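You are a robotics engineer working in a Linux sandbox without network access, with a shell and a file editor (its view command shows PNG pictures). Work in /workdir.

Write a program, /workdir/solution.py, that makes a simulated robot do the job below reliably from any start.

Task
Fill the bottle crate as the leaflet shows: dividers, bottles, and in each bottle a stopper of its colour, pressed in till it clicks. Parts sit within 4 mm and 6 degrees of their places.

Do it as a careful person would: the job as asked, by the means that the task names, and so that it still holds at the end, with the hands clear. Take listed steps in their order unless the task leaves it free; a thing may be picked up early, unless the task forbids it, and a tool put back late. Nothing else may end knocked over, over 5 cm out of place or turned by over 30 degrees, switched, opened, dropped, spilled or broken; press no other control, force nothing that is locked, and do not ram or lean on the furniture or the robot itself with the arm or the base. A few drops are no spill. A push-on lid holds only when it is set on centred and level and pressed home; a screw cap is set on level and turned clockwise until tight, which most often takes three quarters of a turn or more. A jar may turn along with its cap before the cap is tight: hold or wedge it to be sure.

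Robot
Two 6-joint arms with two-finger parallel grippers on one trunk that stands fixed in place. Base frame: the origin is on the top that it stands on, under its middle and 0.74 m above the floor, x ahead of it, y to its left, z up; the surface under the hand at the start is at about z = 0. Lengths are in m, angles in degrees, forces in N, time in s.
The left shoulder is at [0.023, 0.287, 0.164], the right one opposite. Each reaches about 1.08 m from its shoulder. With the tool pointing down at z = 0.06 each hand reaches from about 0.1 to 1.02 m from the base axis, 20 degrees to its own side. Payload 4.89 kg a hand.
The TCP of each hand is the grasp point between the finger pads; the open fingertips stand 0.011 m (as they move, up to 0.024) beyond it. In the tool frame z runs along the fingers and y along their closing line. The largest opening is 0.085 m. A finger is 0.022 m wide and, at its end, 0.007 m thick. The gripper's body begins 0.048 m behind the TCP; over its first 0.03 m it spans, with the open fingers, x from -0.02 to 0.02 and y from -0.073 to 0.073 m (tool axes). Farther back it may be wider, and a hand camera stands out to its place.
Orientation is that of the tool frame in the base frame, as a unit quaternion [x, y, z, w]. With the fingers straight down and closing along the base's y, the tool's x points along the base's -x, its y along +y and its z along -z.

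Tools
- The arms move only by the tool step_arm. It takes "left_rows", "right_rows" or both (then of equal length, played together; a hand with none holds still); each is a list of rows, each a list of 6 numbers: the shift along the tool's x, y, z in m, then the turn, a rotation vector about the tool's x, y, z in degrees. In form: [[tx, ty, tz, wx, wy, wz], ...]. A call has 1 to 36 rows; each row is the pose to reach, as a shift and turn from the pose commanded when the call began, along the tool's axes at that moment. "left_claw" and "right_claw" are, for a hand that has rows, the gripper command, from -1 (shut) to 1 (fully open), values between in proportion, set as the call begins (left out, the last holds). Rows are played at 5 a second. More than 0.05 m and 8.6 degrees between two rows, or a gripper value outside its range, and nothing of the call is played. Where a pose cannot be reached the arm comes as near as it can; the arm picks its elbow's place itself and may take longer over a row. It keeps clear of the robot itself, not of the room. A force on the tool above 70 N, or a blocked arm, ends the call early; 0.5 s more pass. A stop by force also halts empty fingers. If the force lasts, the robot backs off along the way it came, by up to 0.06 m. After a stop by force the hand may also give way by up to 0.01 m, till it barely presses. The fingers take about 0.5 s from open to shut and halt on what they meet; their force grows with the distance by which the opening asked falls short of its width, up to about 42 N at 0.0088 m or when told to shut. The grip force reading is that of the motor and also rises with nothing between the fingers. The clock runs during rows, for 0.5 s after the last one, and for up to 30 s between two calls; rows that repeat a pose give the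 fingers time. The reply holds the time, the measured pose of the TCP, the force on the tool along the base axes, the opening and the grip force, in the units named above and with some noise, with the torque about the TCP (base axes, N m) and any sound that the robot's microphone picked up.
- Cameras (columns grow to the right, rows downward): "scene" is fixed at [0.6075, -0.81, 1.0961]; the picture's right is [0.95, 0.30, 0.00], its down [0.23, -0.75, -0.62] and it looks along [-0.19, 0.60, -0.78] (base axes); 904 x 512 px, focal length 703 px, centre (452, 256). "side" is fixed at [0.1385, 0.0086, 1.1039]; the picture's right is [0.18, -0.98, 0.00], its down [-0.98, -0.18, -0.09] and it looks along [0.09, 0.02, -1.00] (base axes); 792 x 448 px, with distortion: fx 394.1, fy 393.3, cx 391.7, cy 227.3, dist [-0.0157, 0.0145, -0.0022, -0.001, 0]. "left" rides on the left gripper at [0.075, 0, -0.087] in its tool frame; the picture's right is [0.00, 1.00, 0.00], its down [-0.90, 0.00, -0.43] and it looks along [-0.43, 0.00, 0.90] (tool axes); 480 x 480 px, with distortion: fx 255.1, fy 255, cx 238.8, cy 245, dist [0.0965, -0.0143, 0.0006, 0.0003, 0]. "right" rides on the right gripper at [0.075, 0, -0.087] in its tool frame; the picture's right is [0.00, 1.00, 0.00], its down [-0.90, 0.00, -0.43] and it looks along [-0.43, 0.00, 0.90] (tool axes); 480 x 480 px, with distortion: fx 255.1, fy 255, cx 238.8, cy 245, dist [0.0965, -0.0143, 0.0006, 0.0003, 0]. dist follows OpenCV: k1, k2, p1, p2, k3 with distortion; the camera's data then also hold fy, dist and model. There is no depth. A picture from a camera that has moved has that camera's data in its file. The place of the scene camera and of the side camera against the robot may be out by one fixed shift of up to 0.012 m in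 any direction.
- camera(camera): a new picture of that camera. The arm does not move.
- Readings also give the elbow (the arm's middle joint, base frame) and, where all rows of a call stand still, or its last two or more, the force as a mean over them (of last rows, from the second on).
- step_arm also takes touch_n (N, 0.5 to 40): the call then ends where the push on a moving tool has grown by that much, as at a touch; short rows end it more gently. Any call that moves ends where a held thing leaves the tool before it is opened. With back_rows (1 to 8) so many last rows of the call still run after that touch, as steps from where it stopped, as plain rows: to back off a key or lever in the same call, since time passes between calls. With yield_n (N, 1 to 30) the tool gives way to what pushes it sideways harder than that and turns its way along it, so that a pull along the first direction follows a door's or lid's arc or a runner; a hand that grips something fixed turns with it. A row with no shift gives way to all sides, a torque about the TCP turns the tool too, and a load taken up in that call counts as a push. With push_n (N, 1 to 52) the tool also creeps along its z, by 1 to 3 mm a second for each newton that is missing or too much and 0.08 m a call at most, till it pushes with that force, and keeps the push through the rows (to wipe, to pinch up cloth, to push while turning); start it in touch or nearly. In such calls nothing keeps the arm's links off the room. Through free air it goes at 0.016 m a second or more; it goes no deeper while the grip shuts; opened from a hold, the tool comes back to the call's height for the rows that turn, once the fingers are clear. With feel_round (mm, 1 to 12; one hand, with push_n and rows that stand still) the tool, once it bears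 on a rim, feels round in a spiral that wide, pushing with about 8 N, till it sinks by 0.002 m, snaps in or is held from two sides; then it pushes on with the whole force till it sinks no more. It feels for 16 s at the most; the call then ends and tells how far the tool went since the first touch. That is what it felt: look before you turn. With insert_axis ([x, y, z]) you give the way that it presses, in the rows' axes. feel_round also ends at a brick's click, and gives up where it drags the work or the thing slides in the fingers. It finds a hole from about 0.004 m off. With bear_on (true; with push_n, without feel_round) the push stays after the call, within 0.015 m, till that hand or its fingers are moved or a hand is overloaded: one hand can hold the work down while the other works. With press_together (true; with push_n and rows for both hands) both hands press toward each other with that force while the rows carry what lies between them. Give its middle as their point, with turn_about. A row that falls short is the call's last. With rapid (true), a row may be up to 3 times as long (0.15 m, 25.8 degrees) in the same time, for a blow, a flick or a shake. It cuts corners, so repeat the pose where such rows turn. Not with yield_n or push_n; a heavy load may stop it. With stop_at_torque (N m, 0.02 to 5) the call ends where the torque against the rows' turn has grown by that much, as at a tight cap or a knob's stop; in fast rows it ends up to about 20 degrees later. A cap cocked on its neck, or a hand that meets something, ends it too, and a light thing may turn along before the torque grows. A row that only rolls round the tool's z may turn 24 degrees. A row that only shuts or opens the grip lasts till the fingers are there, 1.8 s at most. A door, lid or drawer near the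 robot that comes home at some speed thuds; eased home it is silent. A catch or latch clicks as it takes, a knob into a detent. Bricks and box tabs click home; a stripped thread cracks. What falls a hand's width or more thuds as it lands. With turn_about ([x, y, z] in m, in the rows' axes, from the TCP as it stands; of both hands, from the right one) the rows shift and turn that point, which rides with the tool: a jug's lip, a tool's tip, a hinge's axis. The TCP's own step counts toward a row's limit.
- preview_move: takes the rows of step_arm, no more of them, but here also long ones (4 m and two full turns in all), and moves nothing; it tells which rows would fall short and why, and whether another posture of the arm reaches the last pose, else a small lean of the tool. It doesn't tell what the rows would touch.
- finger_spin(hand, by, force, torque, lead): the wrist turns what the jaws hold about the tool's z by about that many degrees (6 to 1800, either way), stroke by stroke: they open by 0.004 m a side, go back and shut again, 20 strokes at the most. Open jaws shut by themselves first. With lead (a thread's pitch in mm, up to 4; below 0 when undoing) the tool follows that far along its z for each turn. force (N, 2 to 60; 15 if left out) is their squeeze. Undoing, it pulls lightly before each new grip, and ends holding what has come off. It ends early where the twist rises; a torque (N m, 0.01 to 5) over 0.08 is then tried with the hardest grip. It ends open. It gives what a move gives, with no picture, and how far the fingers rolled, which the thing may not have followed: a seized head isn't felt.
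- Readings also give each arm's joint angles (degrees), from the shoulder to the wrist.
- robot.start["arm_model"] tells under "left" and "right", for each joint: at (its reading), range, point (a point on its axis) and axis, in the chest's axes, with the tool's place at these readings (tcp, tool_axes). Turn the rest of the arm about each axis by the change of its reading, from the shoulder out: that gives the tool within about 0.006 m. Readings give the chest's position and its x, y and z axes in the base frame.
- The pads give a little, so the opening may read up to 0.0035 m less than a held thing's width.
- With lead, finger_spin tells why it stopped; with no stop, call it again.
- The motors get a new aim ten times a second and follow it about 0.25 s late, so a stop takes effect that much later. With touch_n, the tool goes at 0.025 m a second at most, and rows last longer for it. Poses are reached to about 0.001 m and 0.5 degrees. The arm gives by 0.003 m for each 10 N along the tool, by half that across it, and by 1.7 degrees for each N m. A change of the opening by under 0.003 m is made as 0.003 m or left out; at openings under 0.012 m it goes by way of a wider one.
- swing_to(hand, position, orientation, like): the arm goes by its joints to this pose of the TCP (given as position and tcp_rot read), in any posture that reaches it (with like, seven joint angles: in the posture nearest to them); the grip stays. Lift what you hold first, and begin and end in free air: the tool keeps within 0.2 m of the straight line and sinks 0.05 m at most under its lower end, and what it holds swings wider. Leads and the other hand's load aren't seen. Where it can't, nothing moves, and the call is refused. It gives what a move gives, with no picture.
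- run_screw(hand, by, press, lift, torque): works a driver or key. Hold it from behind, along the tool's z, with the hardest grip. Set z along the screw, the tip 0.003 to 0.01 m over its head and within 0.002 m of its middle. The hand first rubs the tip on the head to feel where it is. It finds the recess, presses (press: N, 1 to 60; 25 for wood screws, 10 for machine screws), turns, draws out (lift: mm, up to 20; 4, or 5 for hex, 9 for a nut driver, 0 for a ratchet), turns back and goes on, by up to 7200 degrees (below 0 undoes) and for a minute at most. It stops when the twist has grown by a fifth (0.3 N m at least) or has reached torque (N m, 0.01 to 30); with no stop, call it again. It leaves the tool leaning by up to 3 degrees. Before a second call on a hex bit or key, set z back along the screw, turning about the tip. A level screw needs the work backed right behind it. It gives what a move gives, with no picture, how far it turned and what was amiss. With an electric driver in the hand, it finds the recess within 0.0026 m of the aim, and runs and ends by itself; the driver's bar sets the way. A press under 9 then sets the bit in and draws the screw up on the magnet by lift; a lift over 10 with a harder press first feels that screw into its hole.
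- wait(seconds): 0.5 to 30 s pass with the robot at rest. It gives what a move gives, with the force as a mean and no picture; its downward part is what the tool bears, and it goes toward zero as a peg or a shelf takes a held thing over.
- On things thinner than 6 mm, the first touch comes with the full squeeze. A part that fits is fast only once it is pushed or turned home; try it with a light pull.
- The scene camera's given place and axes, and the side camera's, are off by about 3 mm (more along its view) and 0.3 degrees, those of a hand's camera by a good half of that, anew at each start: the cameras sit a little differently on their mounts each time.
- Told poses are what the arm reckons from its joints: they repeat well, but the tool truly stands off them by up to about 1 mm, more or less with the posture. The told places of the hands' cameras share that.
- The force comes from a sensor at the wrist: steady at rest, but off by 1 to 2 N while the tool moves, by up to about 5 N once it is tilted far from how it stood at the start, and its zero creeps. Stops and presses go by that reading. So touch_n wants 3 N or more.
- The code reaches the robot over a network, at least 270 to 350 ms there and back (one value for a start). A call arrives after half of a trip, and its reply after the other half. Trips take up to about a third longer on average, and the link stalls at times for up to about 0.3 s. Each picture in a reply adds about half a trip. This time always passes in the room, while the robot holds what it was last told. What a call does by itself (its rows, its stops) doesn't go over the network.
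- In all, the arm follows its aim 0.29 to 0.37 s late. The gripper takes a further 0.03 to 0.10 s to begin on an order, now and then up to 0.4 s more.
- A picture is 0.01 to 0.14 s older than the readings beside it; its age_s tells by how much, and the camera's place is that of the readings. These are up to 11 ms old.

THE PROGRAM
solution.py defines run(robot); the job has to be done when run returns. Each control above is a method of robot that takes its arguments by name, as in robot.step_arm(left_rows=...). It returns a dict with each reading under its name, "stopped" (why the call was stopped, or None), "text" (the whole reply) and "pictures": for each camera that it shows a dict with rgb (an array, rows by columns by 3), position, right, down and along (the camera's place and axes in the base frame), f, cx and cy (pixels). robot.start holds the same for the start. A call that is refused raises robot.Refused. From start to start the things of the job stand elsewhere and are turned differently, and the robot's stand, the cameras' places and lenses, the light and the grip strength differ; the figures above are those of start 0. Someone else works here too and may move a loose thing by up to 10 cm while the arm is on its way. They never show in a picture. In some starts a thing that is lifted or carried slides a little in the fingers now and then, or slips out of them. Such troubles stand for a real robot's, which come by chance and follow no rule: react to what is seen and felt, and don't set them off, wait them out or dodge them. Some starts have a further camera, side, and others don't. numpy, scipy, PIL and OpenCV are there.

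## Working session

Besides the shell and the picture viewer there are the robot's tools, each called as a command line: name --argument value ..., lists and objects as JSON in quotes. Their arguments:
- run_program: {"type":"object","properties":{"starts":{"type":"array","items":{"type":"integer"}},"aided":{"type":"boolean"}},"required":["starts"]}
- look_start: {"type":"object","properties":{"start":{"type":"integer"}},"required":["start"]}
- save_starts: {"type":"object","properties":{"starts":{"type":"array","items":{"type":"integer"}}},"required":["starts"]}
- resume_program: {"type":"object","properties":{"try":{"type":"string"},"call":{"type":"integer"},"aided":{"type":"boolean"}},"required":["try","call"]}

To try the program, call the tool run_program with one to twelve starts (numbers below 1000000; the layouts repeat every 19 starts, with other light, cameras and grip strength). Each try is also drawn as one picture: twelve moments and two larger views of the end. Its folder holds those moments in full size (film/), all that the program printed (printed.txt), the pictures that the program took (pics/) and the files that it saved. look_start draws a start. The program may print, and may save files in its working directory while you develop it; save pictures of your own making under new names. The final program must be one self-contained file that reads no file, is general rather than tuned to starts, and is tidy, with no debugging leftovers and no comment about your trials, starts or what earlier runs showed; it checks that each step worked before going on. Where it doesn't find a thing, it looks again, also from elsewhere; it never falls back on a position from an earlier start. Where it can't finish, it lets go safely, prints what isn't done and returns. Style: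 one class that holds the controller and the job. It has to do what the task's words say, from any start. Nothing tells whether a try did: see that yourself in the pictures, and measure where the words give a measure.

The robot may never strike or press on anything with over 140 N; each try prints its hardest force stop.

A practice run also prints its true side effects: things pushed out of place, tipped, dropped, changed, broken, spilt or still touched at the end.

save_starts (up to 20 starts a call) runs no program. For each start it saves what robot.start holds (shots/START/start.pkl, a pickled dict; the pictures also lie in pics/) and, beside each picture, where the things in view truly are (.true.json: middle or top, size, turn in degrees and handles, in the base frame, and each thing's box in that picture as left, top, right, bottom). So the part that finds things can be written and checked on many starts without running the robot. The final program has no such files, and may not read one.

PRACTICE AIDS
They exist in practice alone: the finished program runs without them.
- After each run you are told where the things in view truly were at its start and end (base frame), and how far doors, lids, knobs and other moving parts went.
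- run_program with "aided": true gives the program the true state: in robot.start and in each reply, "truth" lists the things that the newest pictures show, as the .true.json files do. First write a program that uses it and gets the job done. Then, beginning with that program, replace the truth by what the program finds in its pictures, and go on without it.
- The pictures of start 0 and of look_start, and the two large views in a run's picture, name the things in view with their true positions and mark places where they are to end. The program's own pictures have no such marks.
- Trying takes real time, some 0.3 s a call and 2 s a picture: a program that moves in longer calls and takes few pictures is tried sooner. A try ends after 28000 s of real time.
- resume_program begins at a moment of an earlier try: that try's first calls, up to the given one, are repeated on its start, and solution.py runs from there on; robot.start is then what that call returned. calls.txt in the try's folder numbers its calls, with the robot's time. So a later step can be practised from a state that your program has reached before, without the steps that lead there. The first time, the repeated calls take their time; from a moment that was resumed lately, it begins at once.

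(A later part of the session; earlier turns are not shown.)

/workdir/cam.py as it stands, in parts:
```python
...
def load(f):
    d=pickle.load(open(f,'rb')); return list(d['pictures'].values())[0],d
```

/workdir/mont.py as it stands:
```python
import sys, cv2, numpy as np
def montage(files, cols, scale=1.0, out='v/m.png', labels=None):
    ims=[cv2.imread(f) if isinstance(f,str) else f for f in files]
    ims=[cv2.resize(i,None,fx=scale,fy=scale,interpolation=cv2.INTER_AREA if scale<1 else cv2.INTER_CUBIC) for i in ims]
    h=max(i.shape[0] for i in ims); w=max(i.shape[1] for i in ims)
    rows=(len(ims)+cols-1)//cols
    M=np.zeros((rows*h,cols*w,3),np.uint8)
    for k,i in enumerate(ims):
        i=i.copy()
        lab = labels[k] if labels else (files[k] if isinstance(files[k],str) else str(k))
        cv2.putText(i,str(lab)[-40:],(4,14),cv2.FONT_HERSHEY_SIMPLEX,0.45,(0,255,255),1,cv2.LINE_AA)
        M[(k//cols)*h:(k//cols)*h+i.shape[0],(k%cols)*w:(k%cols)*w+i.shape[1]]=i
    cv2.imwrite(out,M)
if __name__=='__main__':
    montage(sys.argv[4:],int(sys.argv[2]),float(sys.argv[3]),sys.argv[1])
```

run_program --starts '[1,2,4,7,8,9,13,14,17,18]' --aided true

```text
start 1: the program ran to its end; ended at 110 s after 52 calls; force stops 0; side effects: none; picture: runs/007_start1/film.png
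truly, at the start (base frame, m): slotted divider middle [0.523, -0.112, 0.044], turned -5.0 degrees; slotted divider middle [0.519, -0.168, 0.044], turned -5.0 degrees; cream liqueur bottle middle [0.208, -0.076, 0.075], turned -72.0 degrees; cream liqueur bottle middle [0.235, 0.33, 0.075], turned 3.0 degrees; red liqueur bottle middle [0.419, 0.319, 0.075], turned 69.0 degrees; red liqueur bottle middle [0.178, 0.382, 0.075], turned 176.0 degrees; green liqueur bottle middle [0.324, 0.29, 0.075], turned -178.0 degrees; green liqueur bottle middle [0.217, 0.147, 0.075], turned 85.0 degrees; cream stopper middle [0.385, -0.059, 0.015], turned -160.0 degrees; cream stopper middle [0.52, -0.259, 0.015], turned -161.0 degrees; red stopper middle [0.213, 0.021, 0.015], turned 131.0 degrees; red stopper middle [0.609, -0.033, 0.015], turned -74.0 degrees; green stopper middle [0.099, -0.113, 0.015], turned -15.0 degrees; green stopper middle [0.486, 0.109, 0.015], turned 135.0 degrees; leaflet middle [0.636, 0.218, 0.133], turned -85.0 degrees; divider rack middle [0.521, -0.14, 0.013], turned -5.0 degrees
truly, at the end (base frame, m): slotted divider middle [0.523, -0.112, 0.044], turned -5.0 degrees; slotted divider middle [0.519, -0.168, 0.044], turned -5.0 degrees; cream liqueur bottle middle [0.208, -0.076, 0.075], turned -72.0 degrees; cream liqueur bottle middle [0.235, 0.33, 0.075], turned 3.0 degrees; red liqueur bottle middle [0.419, 0.319, 0.075], turned 69.0 degrees; red liqueur bottle middle [0.178, 0.382, 0.075], turned 176.0 degrees; green liqueur bottle middle [0.324, 0.29, 0.075], turned -178.0 degrees; green liqueur bottle middle [0.217, 0.147, 0.075], turned 85.0 degrees; cream stopper middle [0.385, -0.059, 0.015], turned -160.0 degrees; cream stopper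 middle [0.52, -0.259, 0.015], turned -161.0 degrees; red stopper middle [0.213, 0.021, 0.015], turned 131.0 degrees; red stopper middle [0.609, -0.033, 0.015], turned -74.0 degrees; green stopper middle [0.099, -0.113, 0.015], turned -15.0 degrees; green stopper middle [0.486, 0.109, 0.015], turned 135.0 degrees; bottle crate middle [0.36, 0.09, 0.035], turned -90.0 degrees; leaflet middle [0.636, 0.218, 0.133], turned -85.0 degrees

start 2: the program ran to its end; ended at 79 s after 46 calls; force stops 0; side effects: none; picture: runs/007_start2/film.png
truly, at the start (base frame, m): slotted divider middle [0.532, -0.09, 0.044], turned -2.0 degrees; slotted divider middle [0.531, -0.146, 0.044], turned -2.0 degrees; cream liqueur bottle middle [0.201, 0.105, 0.075], turned 86.0 degrees; cream liqueur bottle middle [0.423, 0.243, 0.075], turned -111.0 degrees; red liqueur bottle middle [0.209, 0.356, 0.075], turned -27.0 degrees; green liqueur bottle middle [0.176, 0.22, 0.075], turned 125.0 degrees; green liqueur bottle middle [0.469, 0.358, 0.075], turned -144.0 degrees; cream stopper middle [0.199, 0.011, 0.015], turned 6.0 degrees; cream stopper middle [0.095, -0.129, 0.015], turned 172.0 degrees; red stopper middle [0.614, -0.216, 0.015], turned -141.0 degrees; red stopper middle [0.483, -0.036, 0.015], turned -89.0 degrees; green stopper middle [0.43, -0.25, 0.013], turned 106.0 degrees; green stopper middle [0.266, -0.065, 0.015], turned 41.0 degrees; leaflet middle [0.674, 0.21, 0.133], turned -90.0 degrees; divider rack middle [0.531, -0.118, 0.013], turned -2.0 degrees; stopper block middle [0.34, -0.206, 0.01], turned -81.0 degrees
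truly, at the end (base frame, m): slotted divider middle [0.532, -0.09, 0.044], turned -2.0 degrees; slotted divider middle [0.531, -0.146, 0.044], turned -2.0 degrees; cream liqueur bottle middle [0.201, 0.105, 0.075], turned 86.0 degrees; cream liqueur bottle middle [0.423, 0.243, 0.075], turned -111.0 degrees; red liqueur bottle middle [0.209, 0.356, 0.075], turned -27.0 degrees; red liqueur bottle middle [0.445, 0.53, 0.075], turned 70.0 degrees; green liqueur bottle middle [0.176, 0.22, 0.075], turned 125.0 degrees; green liqueur bottle middle [0.469, 0.358, 0.075], turned -144.0 degrees; cream stopper middle [0.199, 0.011, 0.015], turned 6.0 degrees; cream stopper middle [0.095, -0.129, 0.015], turned 172.0 degrees; red stopper middle [0.614, -0.216, 0.015], turned -141.0 degrees; red stopper middle [0.483, -0.036, 0.015], turned -89.0 degrees; green stopper middle [0.43, -0.25, 0.013], turned 106.0 degrees; green stopper middle [0.266, -0.065, 0.015], turned 41.0 degrees; bottle crate middle [0.36, 0.09, 0.035], turned -90.0 degrees; leaflet middle [0.674, 0.21, 0.133], turned -90.0 degrees

start 4: the program ran to its end; ended at 81 s after 45 calls; force stops 0; side effects: none; picture: runs/007_start4/film.png
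truly, at the start (base frame, m): slotted divider middle [0.528, -0.208, 0.044], turned -31.0 degrees; slotted divider middle [0.499, -0.255, 0.044], turned -31.0 degrees; cream liqueur bottle middle [0.269, 0.092, 0.075], turned 120.0 degrees; cream liqueur bottle middle [0.259, 0.324, 0.075], turned -70.0 degrees; red liqueur bottle middle [0.192, 0.194, 0.075], turned -164.0 degrees; red liqueur bottle middle [0.438, 0.023, 0.075], turned 69.0 degrees; green liqueur bottle middle [0.167, 0.063, 0.075], turned -145.0 degrees; green liqueur bottle middle [0.389, 0.149, 0.075], turned -64.0 degrees; cream stopper middle [0.016, -0.124, 0.015], turned -173.0 degrees; cream stopper middle [0.476, -0.05, 0.015], turned -23.0 degrees; red stopper middle [0.123, -0.059, 0.015], turned 3.0 degrees; red stopper middle [0.405, -0.375, 0.015], turned 117.0 degrees; green stopper middle [0.374, -0.238, 0.015], turned -119.0 degrees; green stopper middle [0.149, -0.325, 0.015], turned -96.0 degrees; leaflet middle [0.619, 0.125, 0.133], turned -89.0 degrees; divider rack middle [0.514, -0.232, 0.013], turned -31.0 degrees
truly, at the end (base frame, m): slotted divider middle [0.528, -0.208, 0.044], turned -31.0 degrees; slotted divider middle [0.499, -0.255, 0.044], turned -31.0 degrees; cream liqueur bottle middle [0.269, 0.092, 0.075], turned 120.0 degrees; cream liqueur bottle middle [0.259, 0.324, 0.075], turned -70.0 degrees; red liqueur bottle middle [0.192, 0.194, 0.075], turned -164.0 degrees; red liqueur bottle middle [0.438, 0.023, 0.075], turned 69.0 degrees; green liqueur bottle middle [0.167, 0.063, 0.075], turned -145.0 degrees; green liqueur bottle middle [0.389, 0.149, 0.075], turned -64.0 degrees; cream stopper middle [0.016, -0.124, 0.015], turned -173.0 degrees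; cream stopper middle [0.476, -0.05, 0.015], turned -23.0 degrees; red stopper middle [0.123, -0.059, 0.015], turned 3.0 degrees; red stopper middle [0.405, -0.375, 0.015], turned 117.0 degrees; green stopper middle [0.374, -0.238, 0.015], turned -119.0 degrees; green stopper middle [0.149, -0.325, 0.015], turned -96.0 degrees; bottle crate middle [0.31, -0.06, 0.035], turned -90.0 degrees; leaflet middle [0.619, 0.125, 0.133], turned -89.0 degrees

start 7: the program ran to its end; ended at 90 s after 48 calls; force stops 0; side effects: none; picture: runs/007_start7/film.png
truly, at the start (base frame, m): slotted divider middle [0.487, -0.328, 0.044], turned -17.0 degrees; slotted divider middle [0.47, -0.382, 0.044], turned -17.0 degrees; cream liqueur bottle middle [0.378, 0.211, 0.075], turned -17.0 degrees; cream liqueur bottle middle [0.098, 0.083, 0.075], turned 113.0 degrees; red liqueur bottle middle [0.185, 0.053, 0.075], turned -30.0 degrees; red liqueur bottle middle [0.412, 0.052, 0.075], turned -105.0 degrees; green liqueur bottle middle [0.495, 0.024, 0.075], turned -174.0 degrees; green liqueur bottle middle [0.263, 0.26, 0.075], turned 98.0 degrees; cream stopper middle [0.459, -0.457, 0.015], turned -138.0 degrees; cream stopper middle [0.485, -0.201, 0.015], turned 116.0 degrees; red stopper middle [0.336, -0.25, 0.015], turned 125.0 degrees; red stopper middle [0.447, -0.257, 0.015], turned 34.0 degrees; green stopper middle [0.155, -0.138, 0.015], turned -14.0 degrees; green stopper middle [0.265, -0.256, 0.015], turned 58.0 degrees; leaflet middle [0.661, 0.035, 0.133], turned -94.0 degrees; divider rack middle [0.478, -0.355, 0.013], turned -17.0 degrees
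truly, at the end (base frame, m): slotted divider middle [0.487, -0.328, 0.044], turned -17.0 degrees; slotted divider middle [0.47, -0.382, 0.044], turned -17.0 degrees; cream liqueur bottle middle [0.378, 0.211, 0.075], turned -17.0 degrees; cream liqueur bottle middle [0.098, 0.083, 0.075], turned 113.0 degrees; red liqueur bottle middle [0.185, 0.053, 0.075], turned -30.0 degrees; red liqueur bottle middle [0.412, 0.052, 0.075], turned -105.0 degrees; green liqueur bottle middle [0.495, 0.024, 0.075], turned -174.0 degrees; green liqueur bottle middle [0.263, 0.26, 0.075], turned 98.0 degrees; cream stopper middle [0.459, -0.457, 0.015], turned -138.0 degrees; cream stopper middle [0.485, -0.201, 0.015], turned 116.0 degrees; red stopper middle [0.336, -0.25, 0.015], turned 125.0 degrees; red stopper middle [0.447, -0.257, 0.015], turned 34.0 degrees; green stopper middle [0.155, -0.138, 0.015], turned -14.0 degrees; green stopper middle [0.265, -0.256, 0.015], turned 58.0 degrees; bottle crate middle [0.36, -0.11, 0.035], turned -90.0 degrees; divider rack middle [0.478, -0.355, 0.013], turned -17.0 degrees

start 8: the program ran to its end; ended at 83 s after 48 calls; force stops 0; side effects: none; picture: runs/007_start8/film.png
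truly, at the start (base frame, m): slotted divider middle [0.498, -0.195, 0.044], turned -2.0 degrees; slotted divider middle [0.496, -0.251, 0.044], turned -2.0 degrees; cream liqueur bottle middle [0.225, 0.37, 0.075], turned -14.0 degrees; cream liqueur bottle middle [0.288, 0.224, 0.075], turned -92.0 degrees; red liqueur bottle middle [0.521, 0.171, 0.075], turned 83.0 degrees; red liqueur bottle middle [0.501, -0.101, 0.075], turned -32.0 degrees; green liqueur bottle middle [0.213, 0.149, 0.075], turned -115.0 degrees; green liqueur bottle middle [0.424, 0.494, 0.075], turned -165.0 degrees; cream stopper middle [0.226, -0.397, 0.015], turned 91.0 degrees; cream stopper middle [0.138, -0.233, 0.015], turned 110.0 degrees; red stopper middle [0.534, -0.32, 0.015], turned -111.0 degrees; red stopper middle [0.191, -0.091, 0.015], turned 67.0 degrees; green stopper middle [0.048, -0.192, 0.015], turned -46.0 degrees; green stopper middle [0.25, -0.143, 0.015], turned 24.0 degrees; leaflet middle [0.661, 0.143, 0.133], turned -90.0 degrees; bottle crate middle [0.36, -0.01, 0.035], turned -90.0 degrees
truly, at the end (base frame, m): slotted divider middle [0.498, -0.195, 0.044], turned -2.0 degrees; slotted divider middle [0.496, -0.251, 0.044], turned -2.0 degrees; cream liqueur bottle middle [0.225, 0.37, 0.075], turned -14.0 degrees; cream liqueur bottle middle [0.288, 0.224, 0.075], turned -92.0 degrees; red liqueur bottle middle [0.521, 0.171, 0.075], turned 83.0 degrees; red liqueur bottle middle [0.501, -0.101, 0.075], turned -32.0 degrees; green liqueur bottle middle [0.213, 0.149, 0.075], turned -115.0 degrees; green liqueur bottle middle [0.424, 0.494, 0.075], turned -165.0 degrees; cream stopper middle [0.226, -0.397, 0.015], turned 91.0 degrees; cream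 stopper middle [0.138, -0.233, 0.015], turned 110.0 degrees; red stopper middle [0.534, -0.32, 0.015], turned -111.0 degrees; red stopper middle [0.191, -0.091, 0.015], turned 67.0 degrees; green stopper middle [0.048, -0.192, 0.015], turned -46.0 degrees; green stopper middle [0.25, -0.143, 0.015], turned 24.0 degrees; bottle crate middle [0.36, -0.01, 0.035], turned -90.0 degrees; divider rack middle [0.497, -0.223, 0.013], turned -2.0 degrees

start 9: the program ran to its end; ended at 83 s after 47 calls; force stops 0; side effects: none; picture: runs/007_start9/film.png
truly, at the start (base frame, m): slotted divider middle [0.563, -0.182, 0.044], turned 29.0 degrees; slotted divider middle [0.59, -0.231, 0.044], turned 29.0 degrees; cream liqueur bottle middle [0.162, -0.15, 0.075], turned -94.0 degrees; cream liqueur bottle middle [0.458, 0.362, 0.075], turned -156.0 degrees; red liqueur bottle middle [0.267, 0.269, 0.075], turned -49.0 degrees; red liqueur bottle middle [0.434, 0.248, 0.075], turned -76.0 degrees; green liqueur bottle middle [0.424, 0.17, 0.075], turned -179.0 degrees; green liqueur bottle middle [0.191, -0.043, 0.075], turned 130.0 degrees; cream stopper middle [0.404, -0.161, 0.015], turned 113.0 degrees; cream stopper middle [0.282, -0.16, 0.015], turned -46.0 degrees; red stopper middle [0.489, -0.329, 0.015], turned -101.0 degrees; red stopper middle [0.112, -0.309, 0.015], turned 157.0 degrees; green stopper middle [0.552, -0.106, 0.015], turned 106.0 degrees; green stopper middle [0.199, -0.218, 0.015], turned -14.0 degrees; divider rack middle [0.576, -0.207, 0.013], turned 29.0 degrees; leaflet middle [0.631, 0.19, 0.133], turned -86.0 degrees
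truly, at the end (base frame, m): slotted divider middle [0.563, -0.182, 0.044], turned 29.0 degrees; slotted divider middle [0.59, -0.231, 0.044], turned 29.0 degrees; cream liqueur bottle middle [0.162, -0.15, 0.075], turned -94.0 degrees; cream liqueur bottle middle [0.458, 0.362, 0.075], turned -156.0 degrees; red liqueur bottle middle [0.267, 0.269, 0.075], turned -49.0 degrees; red liqueur bottle middle [0.434, 0.248, 0.075], turned -76.0 degrees; green liqueur bottle middle [0.424, 0.17, 0.075], turned -179.0 degrees; green liqueur bottle middle [0.191, -0.043, 0.075], turned 130.0 degrees; cream stopper middle [0.404, -0.161, 0.015], turned 113.0 degrees; cream stopper middle [0.282, -0.16, 0.015], turned -46.0 degrees; red stopper middle [0.489, -0.329, 0.015], turned -101.0 degrees; red stopper middle [0.112, -0.309, 0.015], turned 157.0 degrees; green stopper middle [0.552, -0.106, 0.015], turned 106.0 degrees; green stopper middle [0.199, -0.218, 0.015], turned -14.0 degrees; bottle crate middle [0.36, -0.01, 0.035], turned -90.0 degrees; stopper block middle [0.314, -0.285, 0.01], turned -90.0 degrees

start 13: the program ran to its end; ended at 81 s after 46 calls; force stops 0; side effects: none; picture: runs/007_start13/film.png
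truly, at the start (base frame, m): slotted divider middle [0.565, -0.182, 0.044], turned 8.0 degrees; slotted divider middle [0.573, -0.238, 0.044], turned 8.0 degrees; cream liqueur bottle middle [0.19, 0.062, 0.075], turned -122.0 degrees; cream liqueur bottle middle [0.127, 0.176, 0.075], turned -72.0 degrees; red liqueur bottle middle [0.246, 0.343, 0.075], turned 44.0 degrees; red liqueur bottle middle [0.497, 0.219, 0.075], turned -93.0 degrees; green liqueur bottle middle [0.403, 0.143, 0.075], turned -31.0 degrees; green liqueur bottle middle [0.486, 0.428, 0.075], turned -68.0 degrees; cream stopper middle [0.443, -0.418, 0.015], turned -138.0 degrees; cream stopper middle [0.222, -0.07, 0.015], turned 164.0 degrees; red stopper middle [0.474, -0.286, 0.015], turned -111.0 degrees; red stopper middle [0.264, -0.177, 0.013], turned -110.0 degrees; green stopper middle [0.116, -0.127, 0.015], turned 145.0 degrees; green stopper middle [0.393, -0.165, 0.015], turned 152.0 degrees; leaflet middle [0.655, 0.116, 0.133], turned -92.0 degrees; divider rack middle [0.569, -0.21, 0.013], turned 8.0 degrees
truly, at the end (base frame, m): slotted divider middle [0.565, -0.182, 0.044], turned 8.0 degrees; slotted divider middle [0.573, -0.238, 0.044], turned 8.0 degrees; cream liqueur bottle middle [0.19, 0.062, 0.075], turned -122.0 degrees; cream liqueur bottle middle [0.127, 0.176, 0.075], turned -72.0 degrees; red liqueur bottle middle [0.246, 0.343, 0.075], turned 44.0 degrees; red liqueur bottle middle [0.497, 0.219, 0.075], turned -93.0 degrees; green liqueur bottle middle [0.403, 0.143, 0.075], turned -31.0 degrees; green liqueur bottle middle [0.486, 0.428, 0.075], turned -68.0 degrees; cream stopper middle [0.443, -0.418, 0.015], turned -138.0 degrees; cream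 stopper middle [0.222, -0.07, 0.015], turned 164.0 degrees; red stopper middle [0.474, -0.286, 0.015], turned -111.0 degrees; red stopper middle [0.264, -0.177, 0.013], turned -110.0 degrees; green stopper middle [0.116, -0.127, 0.015], turned 145.0 degrees; green stopper middle [0.393, -0.165, 0.015], turned 152.0 degrees; bottle crate middle [0.36, -0.01, 0.035], turned -90.0 degrees; stopper block middle [0.314, -0.285, 0.01], turned -90.0 degrees

start 14: the program ran to its end; ended at 70 s after 43 calls; force stops 0; side effects: none; picture: runs/007_start14/film.png
truly, at the start (base frame, m): slotted divider middle [0.505, -0.247, 0.044], turned 0.0 degrees; slotted divider middle [0.505, -0.303, 0.044], turned 0.0 degrees; cream liqueur bottle middle [0.217, -0.04, 0.075], turned 138.0 degrees; cream liqueur bottle middle [0.46, 0.14, 0.075], turned -40.0 degrees; red liqueur bottle middle [0.338, 0.164, 0.075], turned 61.0 degrees; red liqueur bottle middle [0.454, 0.253, 0.075], turned 121.0 degrees; green liqueur bottle middle [0.476, -0.016, 0.075], turned 12.0 degrees; green liqueur bottle middle [0.158, 0.139, 0.075], turned -25.0 degrees; cream stopper middle [0.129, -0.304, 0.015], turned 121.0 degrees; cream stopper middle [0.478, -0.407, 0.015], turned -107.0 degrees; red stopper middle [0.396, -0.211, 0.015], turned -136.0 degrees; red stopper middle [0.403, -0.357, 0.015], turned 160.0 degrees; green stopper middle [0.722, -0.227, 0.015], turned -13.0 degrees; green stopper middle [0.202, -0.223, 0.015], turned 91.0 degrees; leaflet middle [0.644, 0.025, 0.133], turned -91.0 degrees; divider rack middle [0.505, -0.275, 0.013], turned 0.0 degrees
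truly, at the end (base frame, m): slotted divider middle [0.505, -0.247, 0.044], turned 0.0 degrees; slotted divider middle [0.505, -0.303, 0.044], turned 0.0 degrees; cream liqueur bottle middle [0.217, -0.04, 0.075], turned 138.0 degrees; cream liqueur bottle middle [0.46, 0.14, 0.075], turned -40.0 degrees; red liqueur bottle middle [0.338, 0.164, 0.075], turned 61.0 degrees; red liqueur bottle middle [0.454, 0.253, 0.075], turned 121.0 degrees; green liqueur bottle middle [0.476, -0.016, 0.075], turned 12.0 degrees; green liqueur bottle middle [0.158, 0.139, 0.075], turned -25.0 degrees; cream stopper middle [0.129, -0.304, 0.015], turned 121.0 degrees; cream stopper middle [0.478, -0.407, 0.015], turned -107.0 degrees; red stopper middle [0.396, -0.211, 0.015], turned -136.0 degrees; red stopper middle [0.403, -0.357, 0.015], turned 160.0 degrees; green stopper middle [0.722, -0.227, 0.015], turned -13.0 degrees; green stopper middle [0.202, -0.223, 0.015], turned 91.0 degrees; bottle crate middle [0.36, -0.06, 0.035], turned -90.0 degrees; leaflet middle [0.644, 0.025, 0.133], turned -91.0 degrees

start 17: the program ran to its end; ended at 75 s after 47 calls; force stops 0; side effects: none; picture: runs/007_start17/film.png
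truly, at the start (base frame, m): slotted divider middle [0.48, -0.128, 0.044], turned 3.0 degrees; slotted divider middle [0.483, -0.184, 0.044], turned 3.0 degrees; cream liqueur bottle middle [0.185, 0.179, 0.075], turned 88.0 degrees; cream liqueur bottle middle [0.424, 0.271, 0.075], turned 89.0 degrees; red liqueur bottle middle [0.381, 0.434, 0.075], turned -75.0 degrees; red liqueur bottle middle [0.472, 0.372, 0.075], turned -94.0 degrees; green liqueur bottle middle [0.433, 0.546, 0.075], turned 149.0 degrees; green liqueur bottle middle [0.214, 0.314, 0.075], turned -179.0 degrees; cream stopper middle [0.298, -0.317, 0.015], turned 176.0 degrees; cream stopper middle [0.469, 0.016, 0.015], turned 131.0 degrees; red stopper middle [0.19, -0.14, 0.015], turned -63.0 degrees; red stopper middle [0.089, -0.243, 0.015], turned -1.0 degrees; green stopper middle [0.217, -0.061, 0.015], turned -4.0 degrees; green stopper middle [0.15, -0.245, 0.015], turned 101.0 degrees; leaflet middle [0.648, 0.177, 0.133], turned -96.0 degrees; bottle crate middle [0.36, 0.09, 0.035], turned -90.0 degrees
truly, at the end (base frame, m): slotted divider middle [0.48, -0.128, 0.044], turned 3.0 degrees; slotted divider middle [0.483, -0.184, 0.044], turned 3.0 degrees; cream liqueur bottle middle [0.185, 0.179, 0.075], turned 88.0 degrees; cream liqueur bottle middle [0.424, 0.271, 0.075], turned 89.0 degrees; red liqueur bottle middle [0.381, 0.434, 0.075], turned -75.0 degrees; red liqueur bottle middle [0.472, 0.372, 0.075], turned -94.0 degrees; green liqueur bottle middle [0.433, 0.546, 0.075], turned 149.0 degrees; green liqueur bottle middle [0.214, 0.314, 0.075], turned -179.0 degrees; cream stopper middle [0.298, -0.317, 0.015], turned 176.0 degrees; cream stopper middle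 [0.469, 0.016, 0.015], turned 131.0 degrees; red stopper middle [0.19, -0.14, 0.015], turned -63.0 degrees; red stopper middle [0.089, -0.243, 0.015], turned -1.0 degrees; green stopper middle [0.217, -0.061, 0.015], turned -4.0 degrees; green stopper middle [0.15, -0.245, 0.015], turned 101.0 degrees; bottle crate middle [0.36, 0.09, 0.035], turned -90.0 degrees; leaflet middle [0.648, 0.177, 0.133], turned -96.0 degrees

start 18: the program ran to its end; ended at 91 s after 49 calls; force stops 0; side effects: none; picture: runs/007_start18/film.png
truly, at the start (base frame, m): slotted divider middle [0.522, -0.279, 0.044], turned -8.0 degrees; slotted divider middle [0.513, -0.334, 0.044], turned -8.0 degrees; cream liqueur bottle middle [0.505, -0.045, 0.075], turned -49.0 degrees; cream liqueur bottle middle [0.345, 0.142, 0.075], turned 18.0 degrees; red liqueur bottle middle [0.435, 0.309, 0.075], turned -28.0 degrees; red liqueur bottle middle [0.459, 0.057, 0.075], turned 159.0 degrees; green liqueur bottle middle [0.482, -0.164, 0.075], turned -163.0 degrees; green liqueur bottle middle [0.222, 0.07, 0.075], turned -19.0 degrees; cream stopper middle [0.656, -0.304, 0.015], turned -143.0 degrees; cream stopper middle [0.206, -0.044, 0.015], turned 92.0 degrees; red stopper middle [0.387, -0.526, 0.015], turned 69.0 degrees; red stopper middle [0.185, -0.244, 0.015], turned 121.0 degrees; green stopper middle [0.44, -0.449, 0.015], turned -69.0 degrees; leaflet middle [0.667, 0.028, 0.133], turned -90.0 degrees; divider rack middle [0.517, -0.307, 0.013], turned -8.0 degrees; bottle crate middle [0.36, -0.11, 0.035], turned -90.0 degrees
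truly, at the end (base frame, m): slotted divider middle [0.522, -0.279, 0.044], turned -8.0 degrees; slotted divider middle [0.513, -0.334, 0.044], turned -8.0 degrees; cream liqueur bottle middle [0.505, -0.045, 0.075], turned -49.0 degrees; cream liqueur bottle middle [0.345, 0.142, 0.075], turned 18.0 degrees; red liqueur bottle middle [0.435, 0.309, 0.075], turned -28.0 degrees; red liqueur bottle middle [0.459, 0.057, 0.075], turned 159.0 degrees; green liqueur bottle middle [0.482, -0.164, 0.075], turned -163.0 degrees; green liqueur bottle middle [0.222, 0.07, 0.075], turned -19.0 degrees; cream stopper middle [0.656, -0.304, 0.015], turned -143.0 degrees; cream stopper middle [0.206, -0.044, 0.015], turned 92.0 degrees; red stopper middle [0.387, -0.526, 0.015], turned 69.0 degrees; red stopper middle [0.185, -0.244, 0.015], turned 121.0 degrees; green stopper middle [0.44, -0.449, 0.015], turned -69.0 degrees; green stopper middle [0.106, -0.27, 0.015], turned 137.0 degrees; stopper block middle [0.314, -0.385, 0.01], turned -90.0 degrees; bottle crate middle [0.36, -0.11, 0.035], turned -90.0 degrees
```

```bash
cd /workdir; grep -v cpu runs/007*/log.txt | cut -c1-250; python3 - <<'EOF'
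import pickle,glob
from mont import montage
ims=[];labs=[]
for s in (4,8,13):
    d=pickle.load(open(f'runs/007_start{s}/shots.pkl','rb'))
    S=[x for x in d['shots'] if x['tag'] in('first','survey')]
    ims+=[x['pic']['rgb'][...,::-1].copy() for x in S]; labs+=[f"{s} {x['hand']} {x['tag']}" for x in S]
montage(ims,6,0.66,'v/a.png',labs)
EOF
```

```text
runs/007_start1/log.txt:done 109.2
runs/007_start13/log.txt:FAIL green liqueur bottle [0.486 0.428] left no free path for the left arm [ 21.  -7. 116. 109.  90.   6.] [[-19.  -9. 118. 109.  90.  11.]] [  5.  11. 107. 119.  90.  -3.] chest axes: [[1.0, 0.0, 0.0], [0.0, 1.0, 0.0], [0.0,
runs/007_start13/log.txt:done 80.8
runs/007_start14/log.txt:no pose for cream stopper [ 0.129 -0.304]
runs/007_start14/log.txt:no pose for green stopper [ 0.722 -0.227]
runs/007_start14/log.txt:done 69.7
runs/007_start17/log.txt:done 74.7
runs/007_start18/log.txt:done 90.7
runs/007_start2/log.txt:no pose for red liqueur bottle [0.445 0.53 ]
runs/007_start2/log.txt:done 78.7
runs/007_start4/log.txt:no pose for green stopper [ 0.149 -0.325]
runs/007_start4/log.txt:done 80.7
runs/007_start7/log.txt:done 89.0
runs/007_start8/log.txt:done 82.0
runs/007_start9/log.txt:no pose for red stopper [ 0.112 -0.309]
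runs/007_start9/log.txt:done 81.8
```

View /workdir/v/a.png

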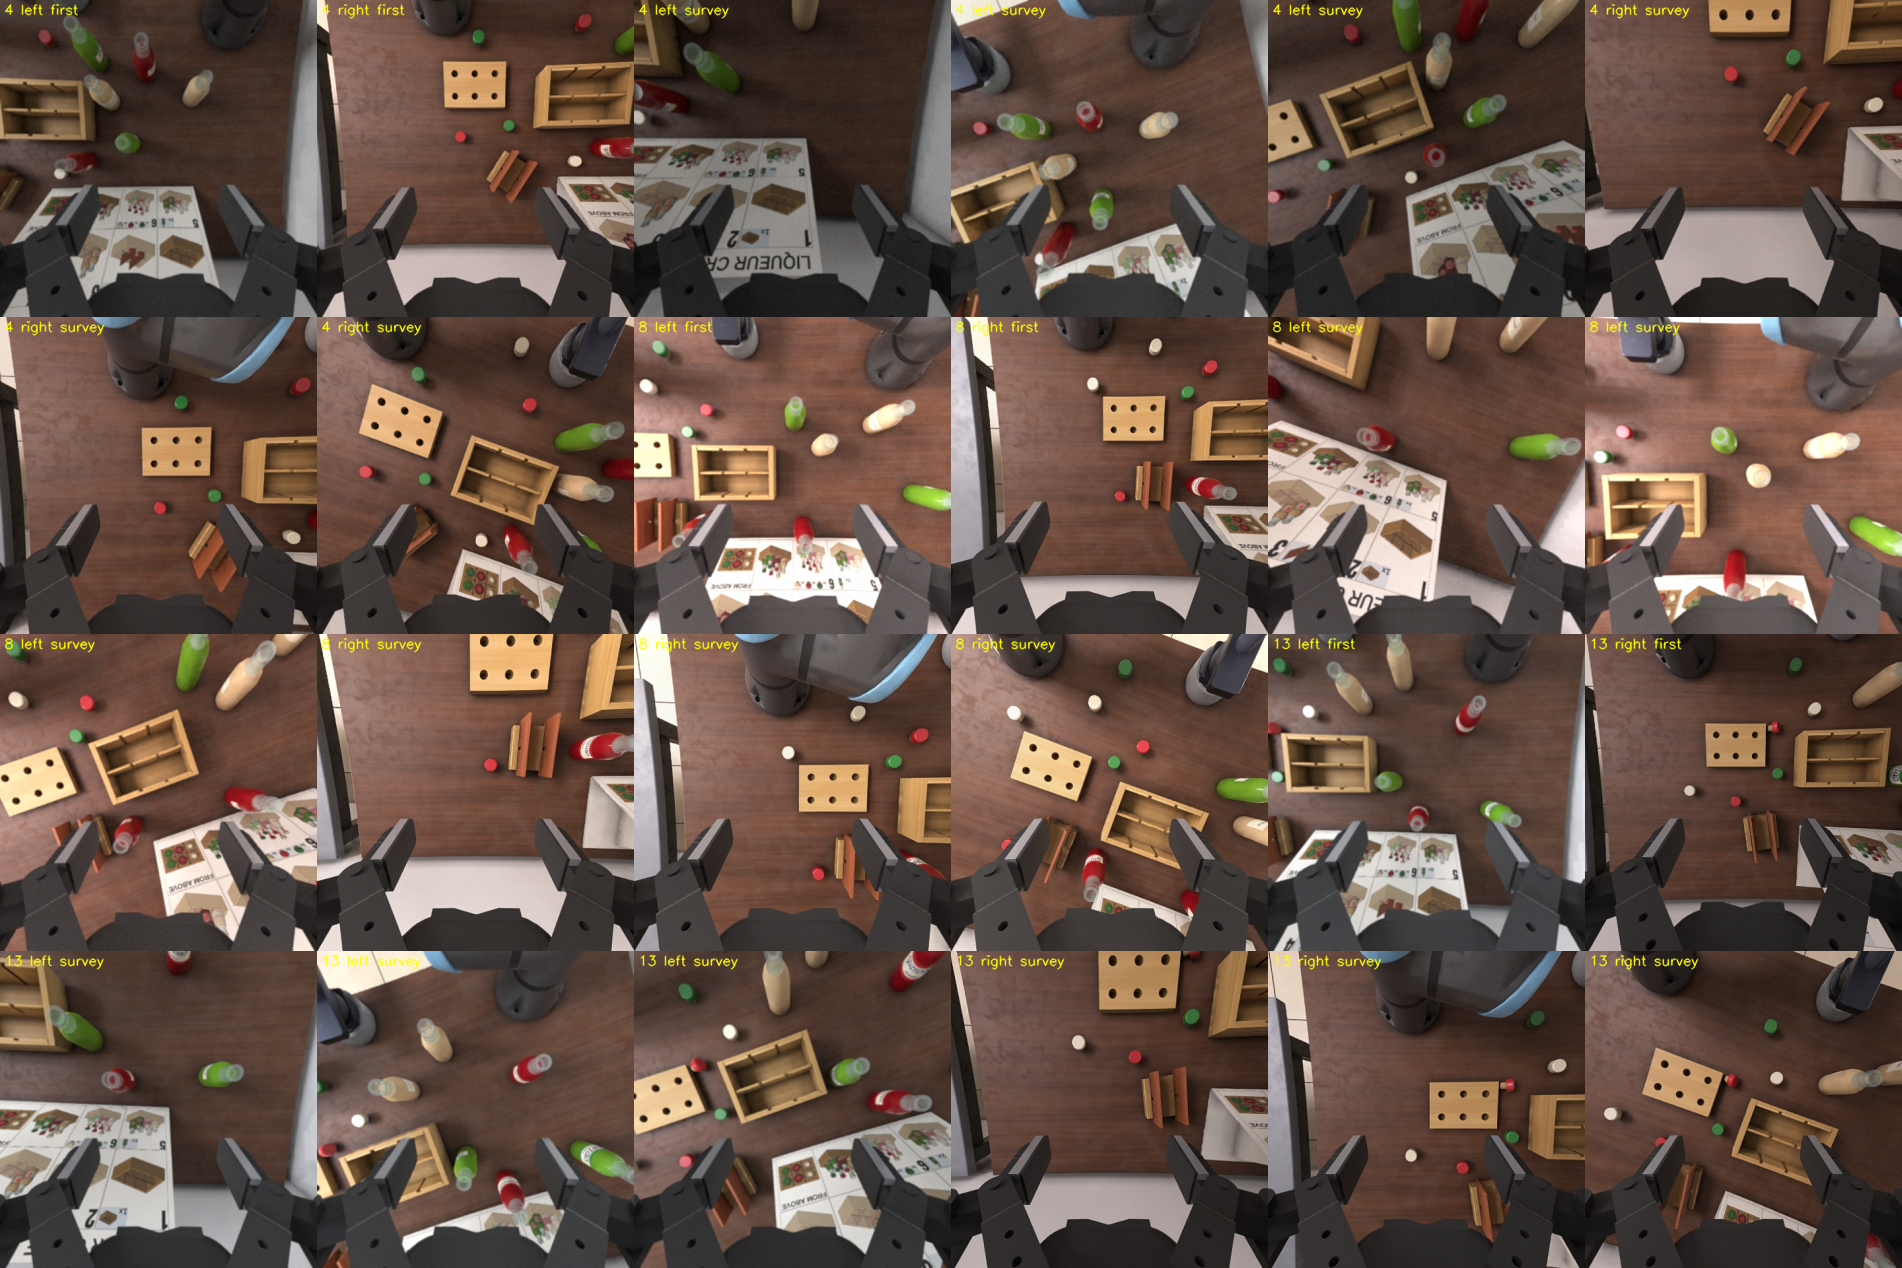

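```bash
cd /workdir && ls && cat mk && wc -l src/*.py && cat src/00_head.py
```

```text
__pycache__
anaprobe.py
base.py
cam.py
core.py
lay.py
mk
mont.py
pics
runs
shots
solution.py
src
start0
v
#!/bin/bash
# usage: ./mk [devtail]
cd /workdir
cat src/[0-8]*.py > core.py
if [ -n "$1" ]; then cat core.py src/dev_$1.py > solution.py; else cat core.py src/90_run.py > solution.py; fi
python3 -m py_compile solution.py
  107 src/00_head.py
  374 src/10_arm.py
   57 src/dev_collect.py
   19 src/dev_probe.py
  557 total
"""Fills the liqueur crate as its leaflet shows: dividers, bottles, stoppers."""
import itertools
from types import SimpleNamespace

import cv2
import numpy as np
from scipy import ndimage
from scipy.optimize import least_squares
from scipy.spatial.transform import Rotation


class CrateFiller:
    """Controller and job. Lengths are in m, angles in degrees, poses are 4 x 4 matrices.

    A step that does not work out raises RuntimeError; the job then looks again and retries.
    """

    HANDS = ("left", "right")

    # The arm's links.
    SHOULDER_HEIGHT, UPPER_ARM, FOREARM = 0.164, 0.425, 0.392
    WRIST_SIDE, WRIST_LINK, WRIST_TO_TCP = 0.134, 0.1, 0.242
    FULL_OPENING = 0.085

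    # The parts. Round ones are given as (radius, height) from the foot up.
    CRATE = np.array([0.204, 0.142, 0.07])
    CRATE_FLOOR, CELL_PITCH = 0.008, 0.062
    DIVIDER = np.array([0.127, 0.006, 0.064])
    RACK = np.array([0.1, 0.096, 0.026])
    BLOCK = np.array([0.17, 0.118, 0.02])
    LEAFLET = np.array([0.42, 0.186, 0.265])
    BOTTLE_HEIGHT, NECK_WIDTH = 0.15, 0.03
    BOTTLE_BODY = ((0.0235, 0), (0.025, 0.003), (0.025, 0.088), (0.0225, 0.102),
                   (0.018, 0.112), (0.013, 0.119))
    STOPPER_HEAD = ((0.015, 0.014), (0.015, 0.0285), (0.0135, 0.03))
    STOPPER_SHANK = ((0.008, 0), (0.009, 0.002), (0.009, 0.014))
    STOPPER_LYING_TILT = 62

    # The leaflet's columns from left to right, which is also the order of its steps.
    COLUMNS = ("cream", "red", "green")

    def __init__(self, robot):
        self.robot = robot
        self.state = robot.start
        model = robot.start["arm_model"]
        self.foot = {h: np.array(model[h]["point"][0]) * [1, 1, 0] for h in self.HANDS}
        self.mirror = {"left": np.array([1.0, -1, 1]), "right": np.ones(3)}
        self.joint_range = {h: np.delete(model[h]["range"], 2, axis=0).T for h in self.HANDS}
        self.aim = {h: self.measured(h) for h in self.HANDS}
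        self.held = dict.fromkeys(self.HANDS)
        self.random = np.random.default_rng(0)
        self.things = []
        self.walls = np.max([self.arm_extent(h) for h in self.HANDS], axis=0) + 0.03

    # ------------------------------------------------------------------ poses

    @staticmethod
    def pose(position=(0, 0, 0), yaw=0.0, pitch=0.0):
        """A frame turned about z by yaw, then about its own y by pitch."""
        frame = np.eye(4)
        frame[:3, :3] = Rotation.from_euler("ZY", [yaw, pitch], degrees=True).as_matrix()
        frame[:3, 3] = position
        return frame

    @classmethod
    def tool_pose(cls, position, yaw=0.0, lean=0.0):
        """The tool pointing down; with lean above 0 its fingers swing to the camera's side."""
        return cls.pose(position, yaw, 180 + lean)

    @classmethod
    def raised(cls, frame, height):
        return cls.pose((0, 0, height)) @ frame

    @classmethod
    def backed_off(cls, frame, distance):
        return frame @ cls.pose((0, 0, -distance))

    @staticmethod
    def apply(frame, points):
        return np.asarray(points, float) @ frame[:3, :3].T + frame[:3, 3]

    @staticmethod
    def offset(start, end):
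        """Shift and rotation vector that lead from one pose to another, in the first one's axes."""
        step = np.linalg.solve(start, end)
        return np.r_[step[:3, 3], Rotation.from_matrix(step[:3, :3]).as_rotvec(degrees=True)]

    @staticmethod
    def displaced(frame, offset):
        step = np.eye(4)
        step[:3, :3] = Rotation.from_rotvec(offset[3:], degrees=True).as_matrix()
        step[:3, 3] = offset[:3]
        return frame @ step

    @classmethod
    def between(cls, start, end, shares):
        offset = cls.offset(start, end)
        return np.array([cls.displaced(start, offset * share) for share in shares])

    @staticmethod
    def yaw_of(frame):
        return np.degrees(np.arctan2(-frame[0, 1], frame[1, 1]))

    @staticmethod
    def tilt_of(frame):
        return np.degrees(np.arccos(np.clip(frame[..., 2, 2], -1, 1)))
```

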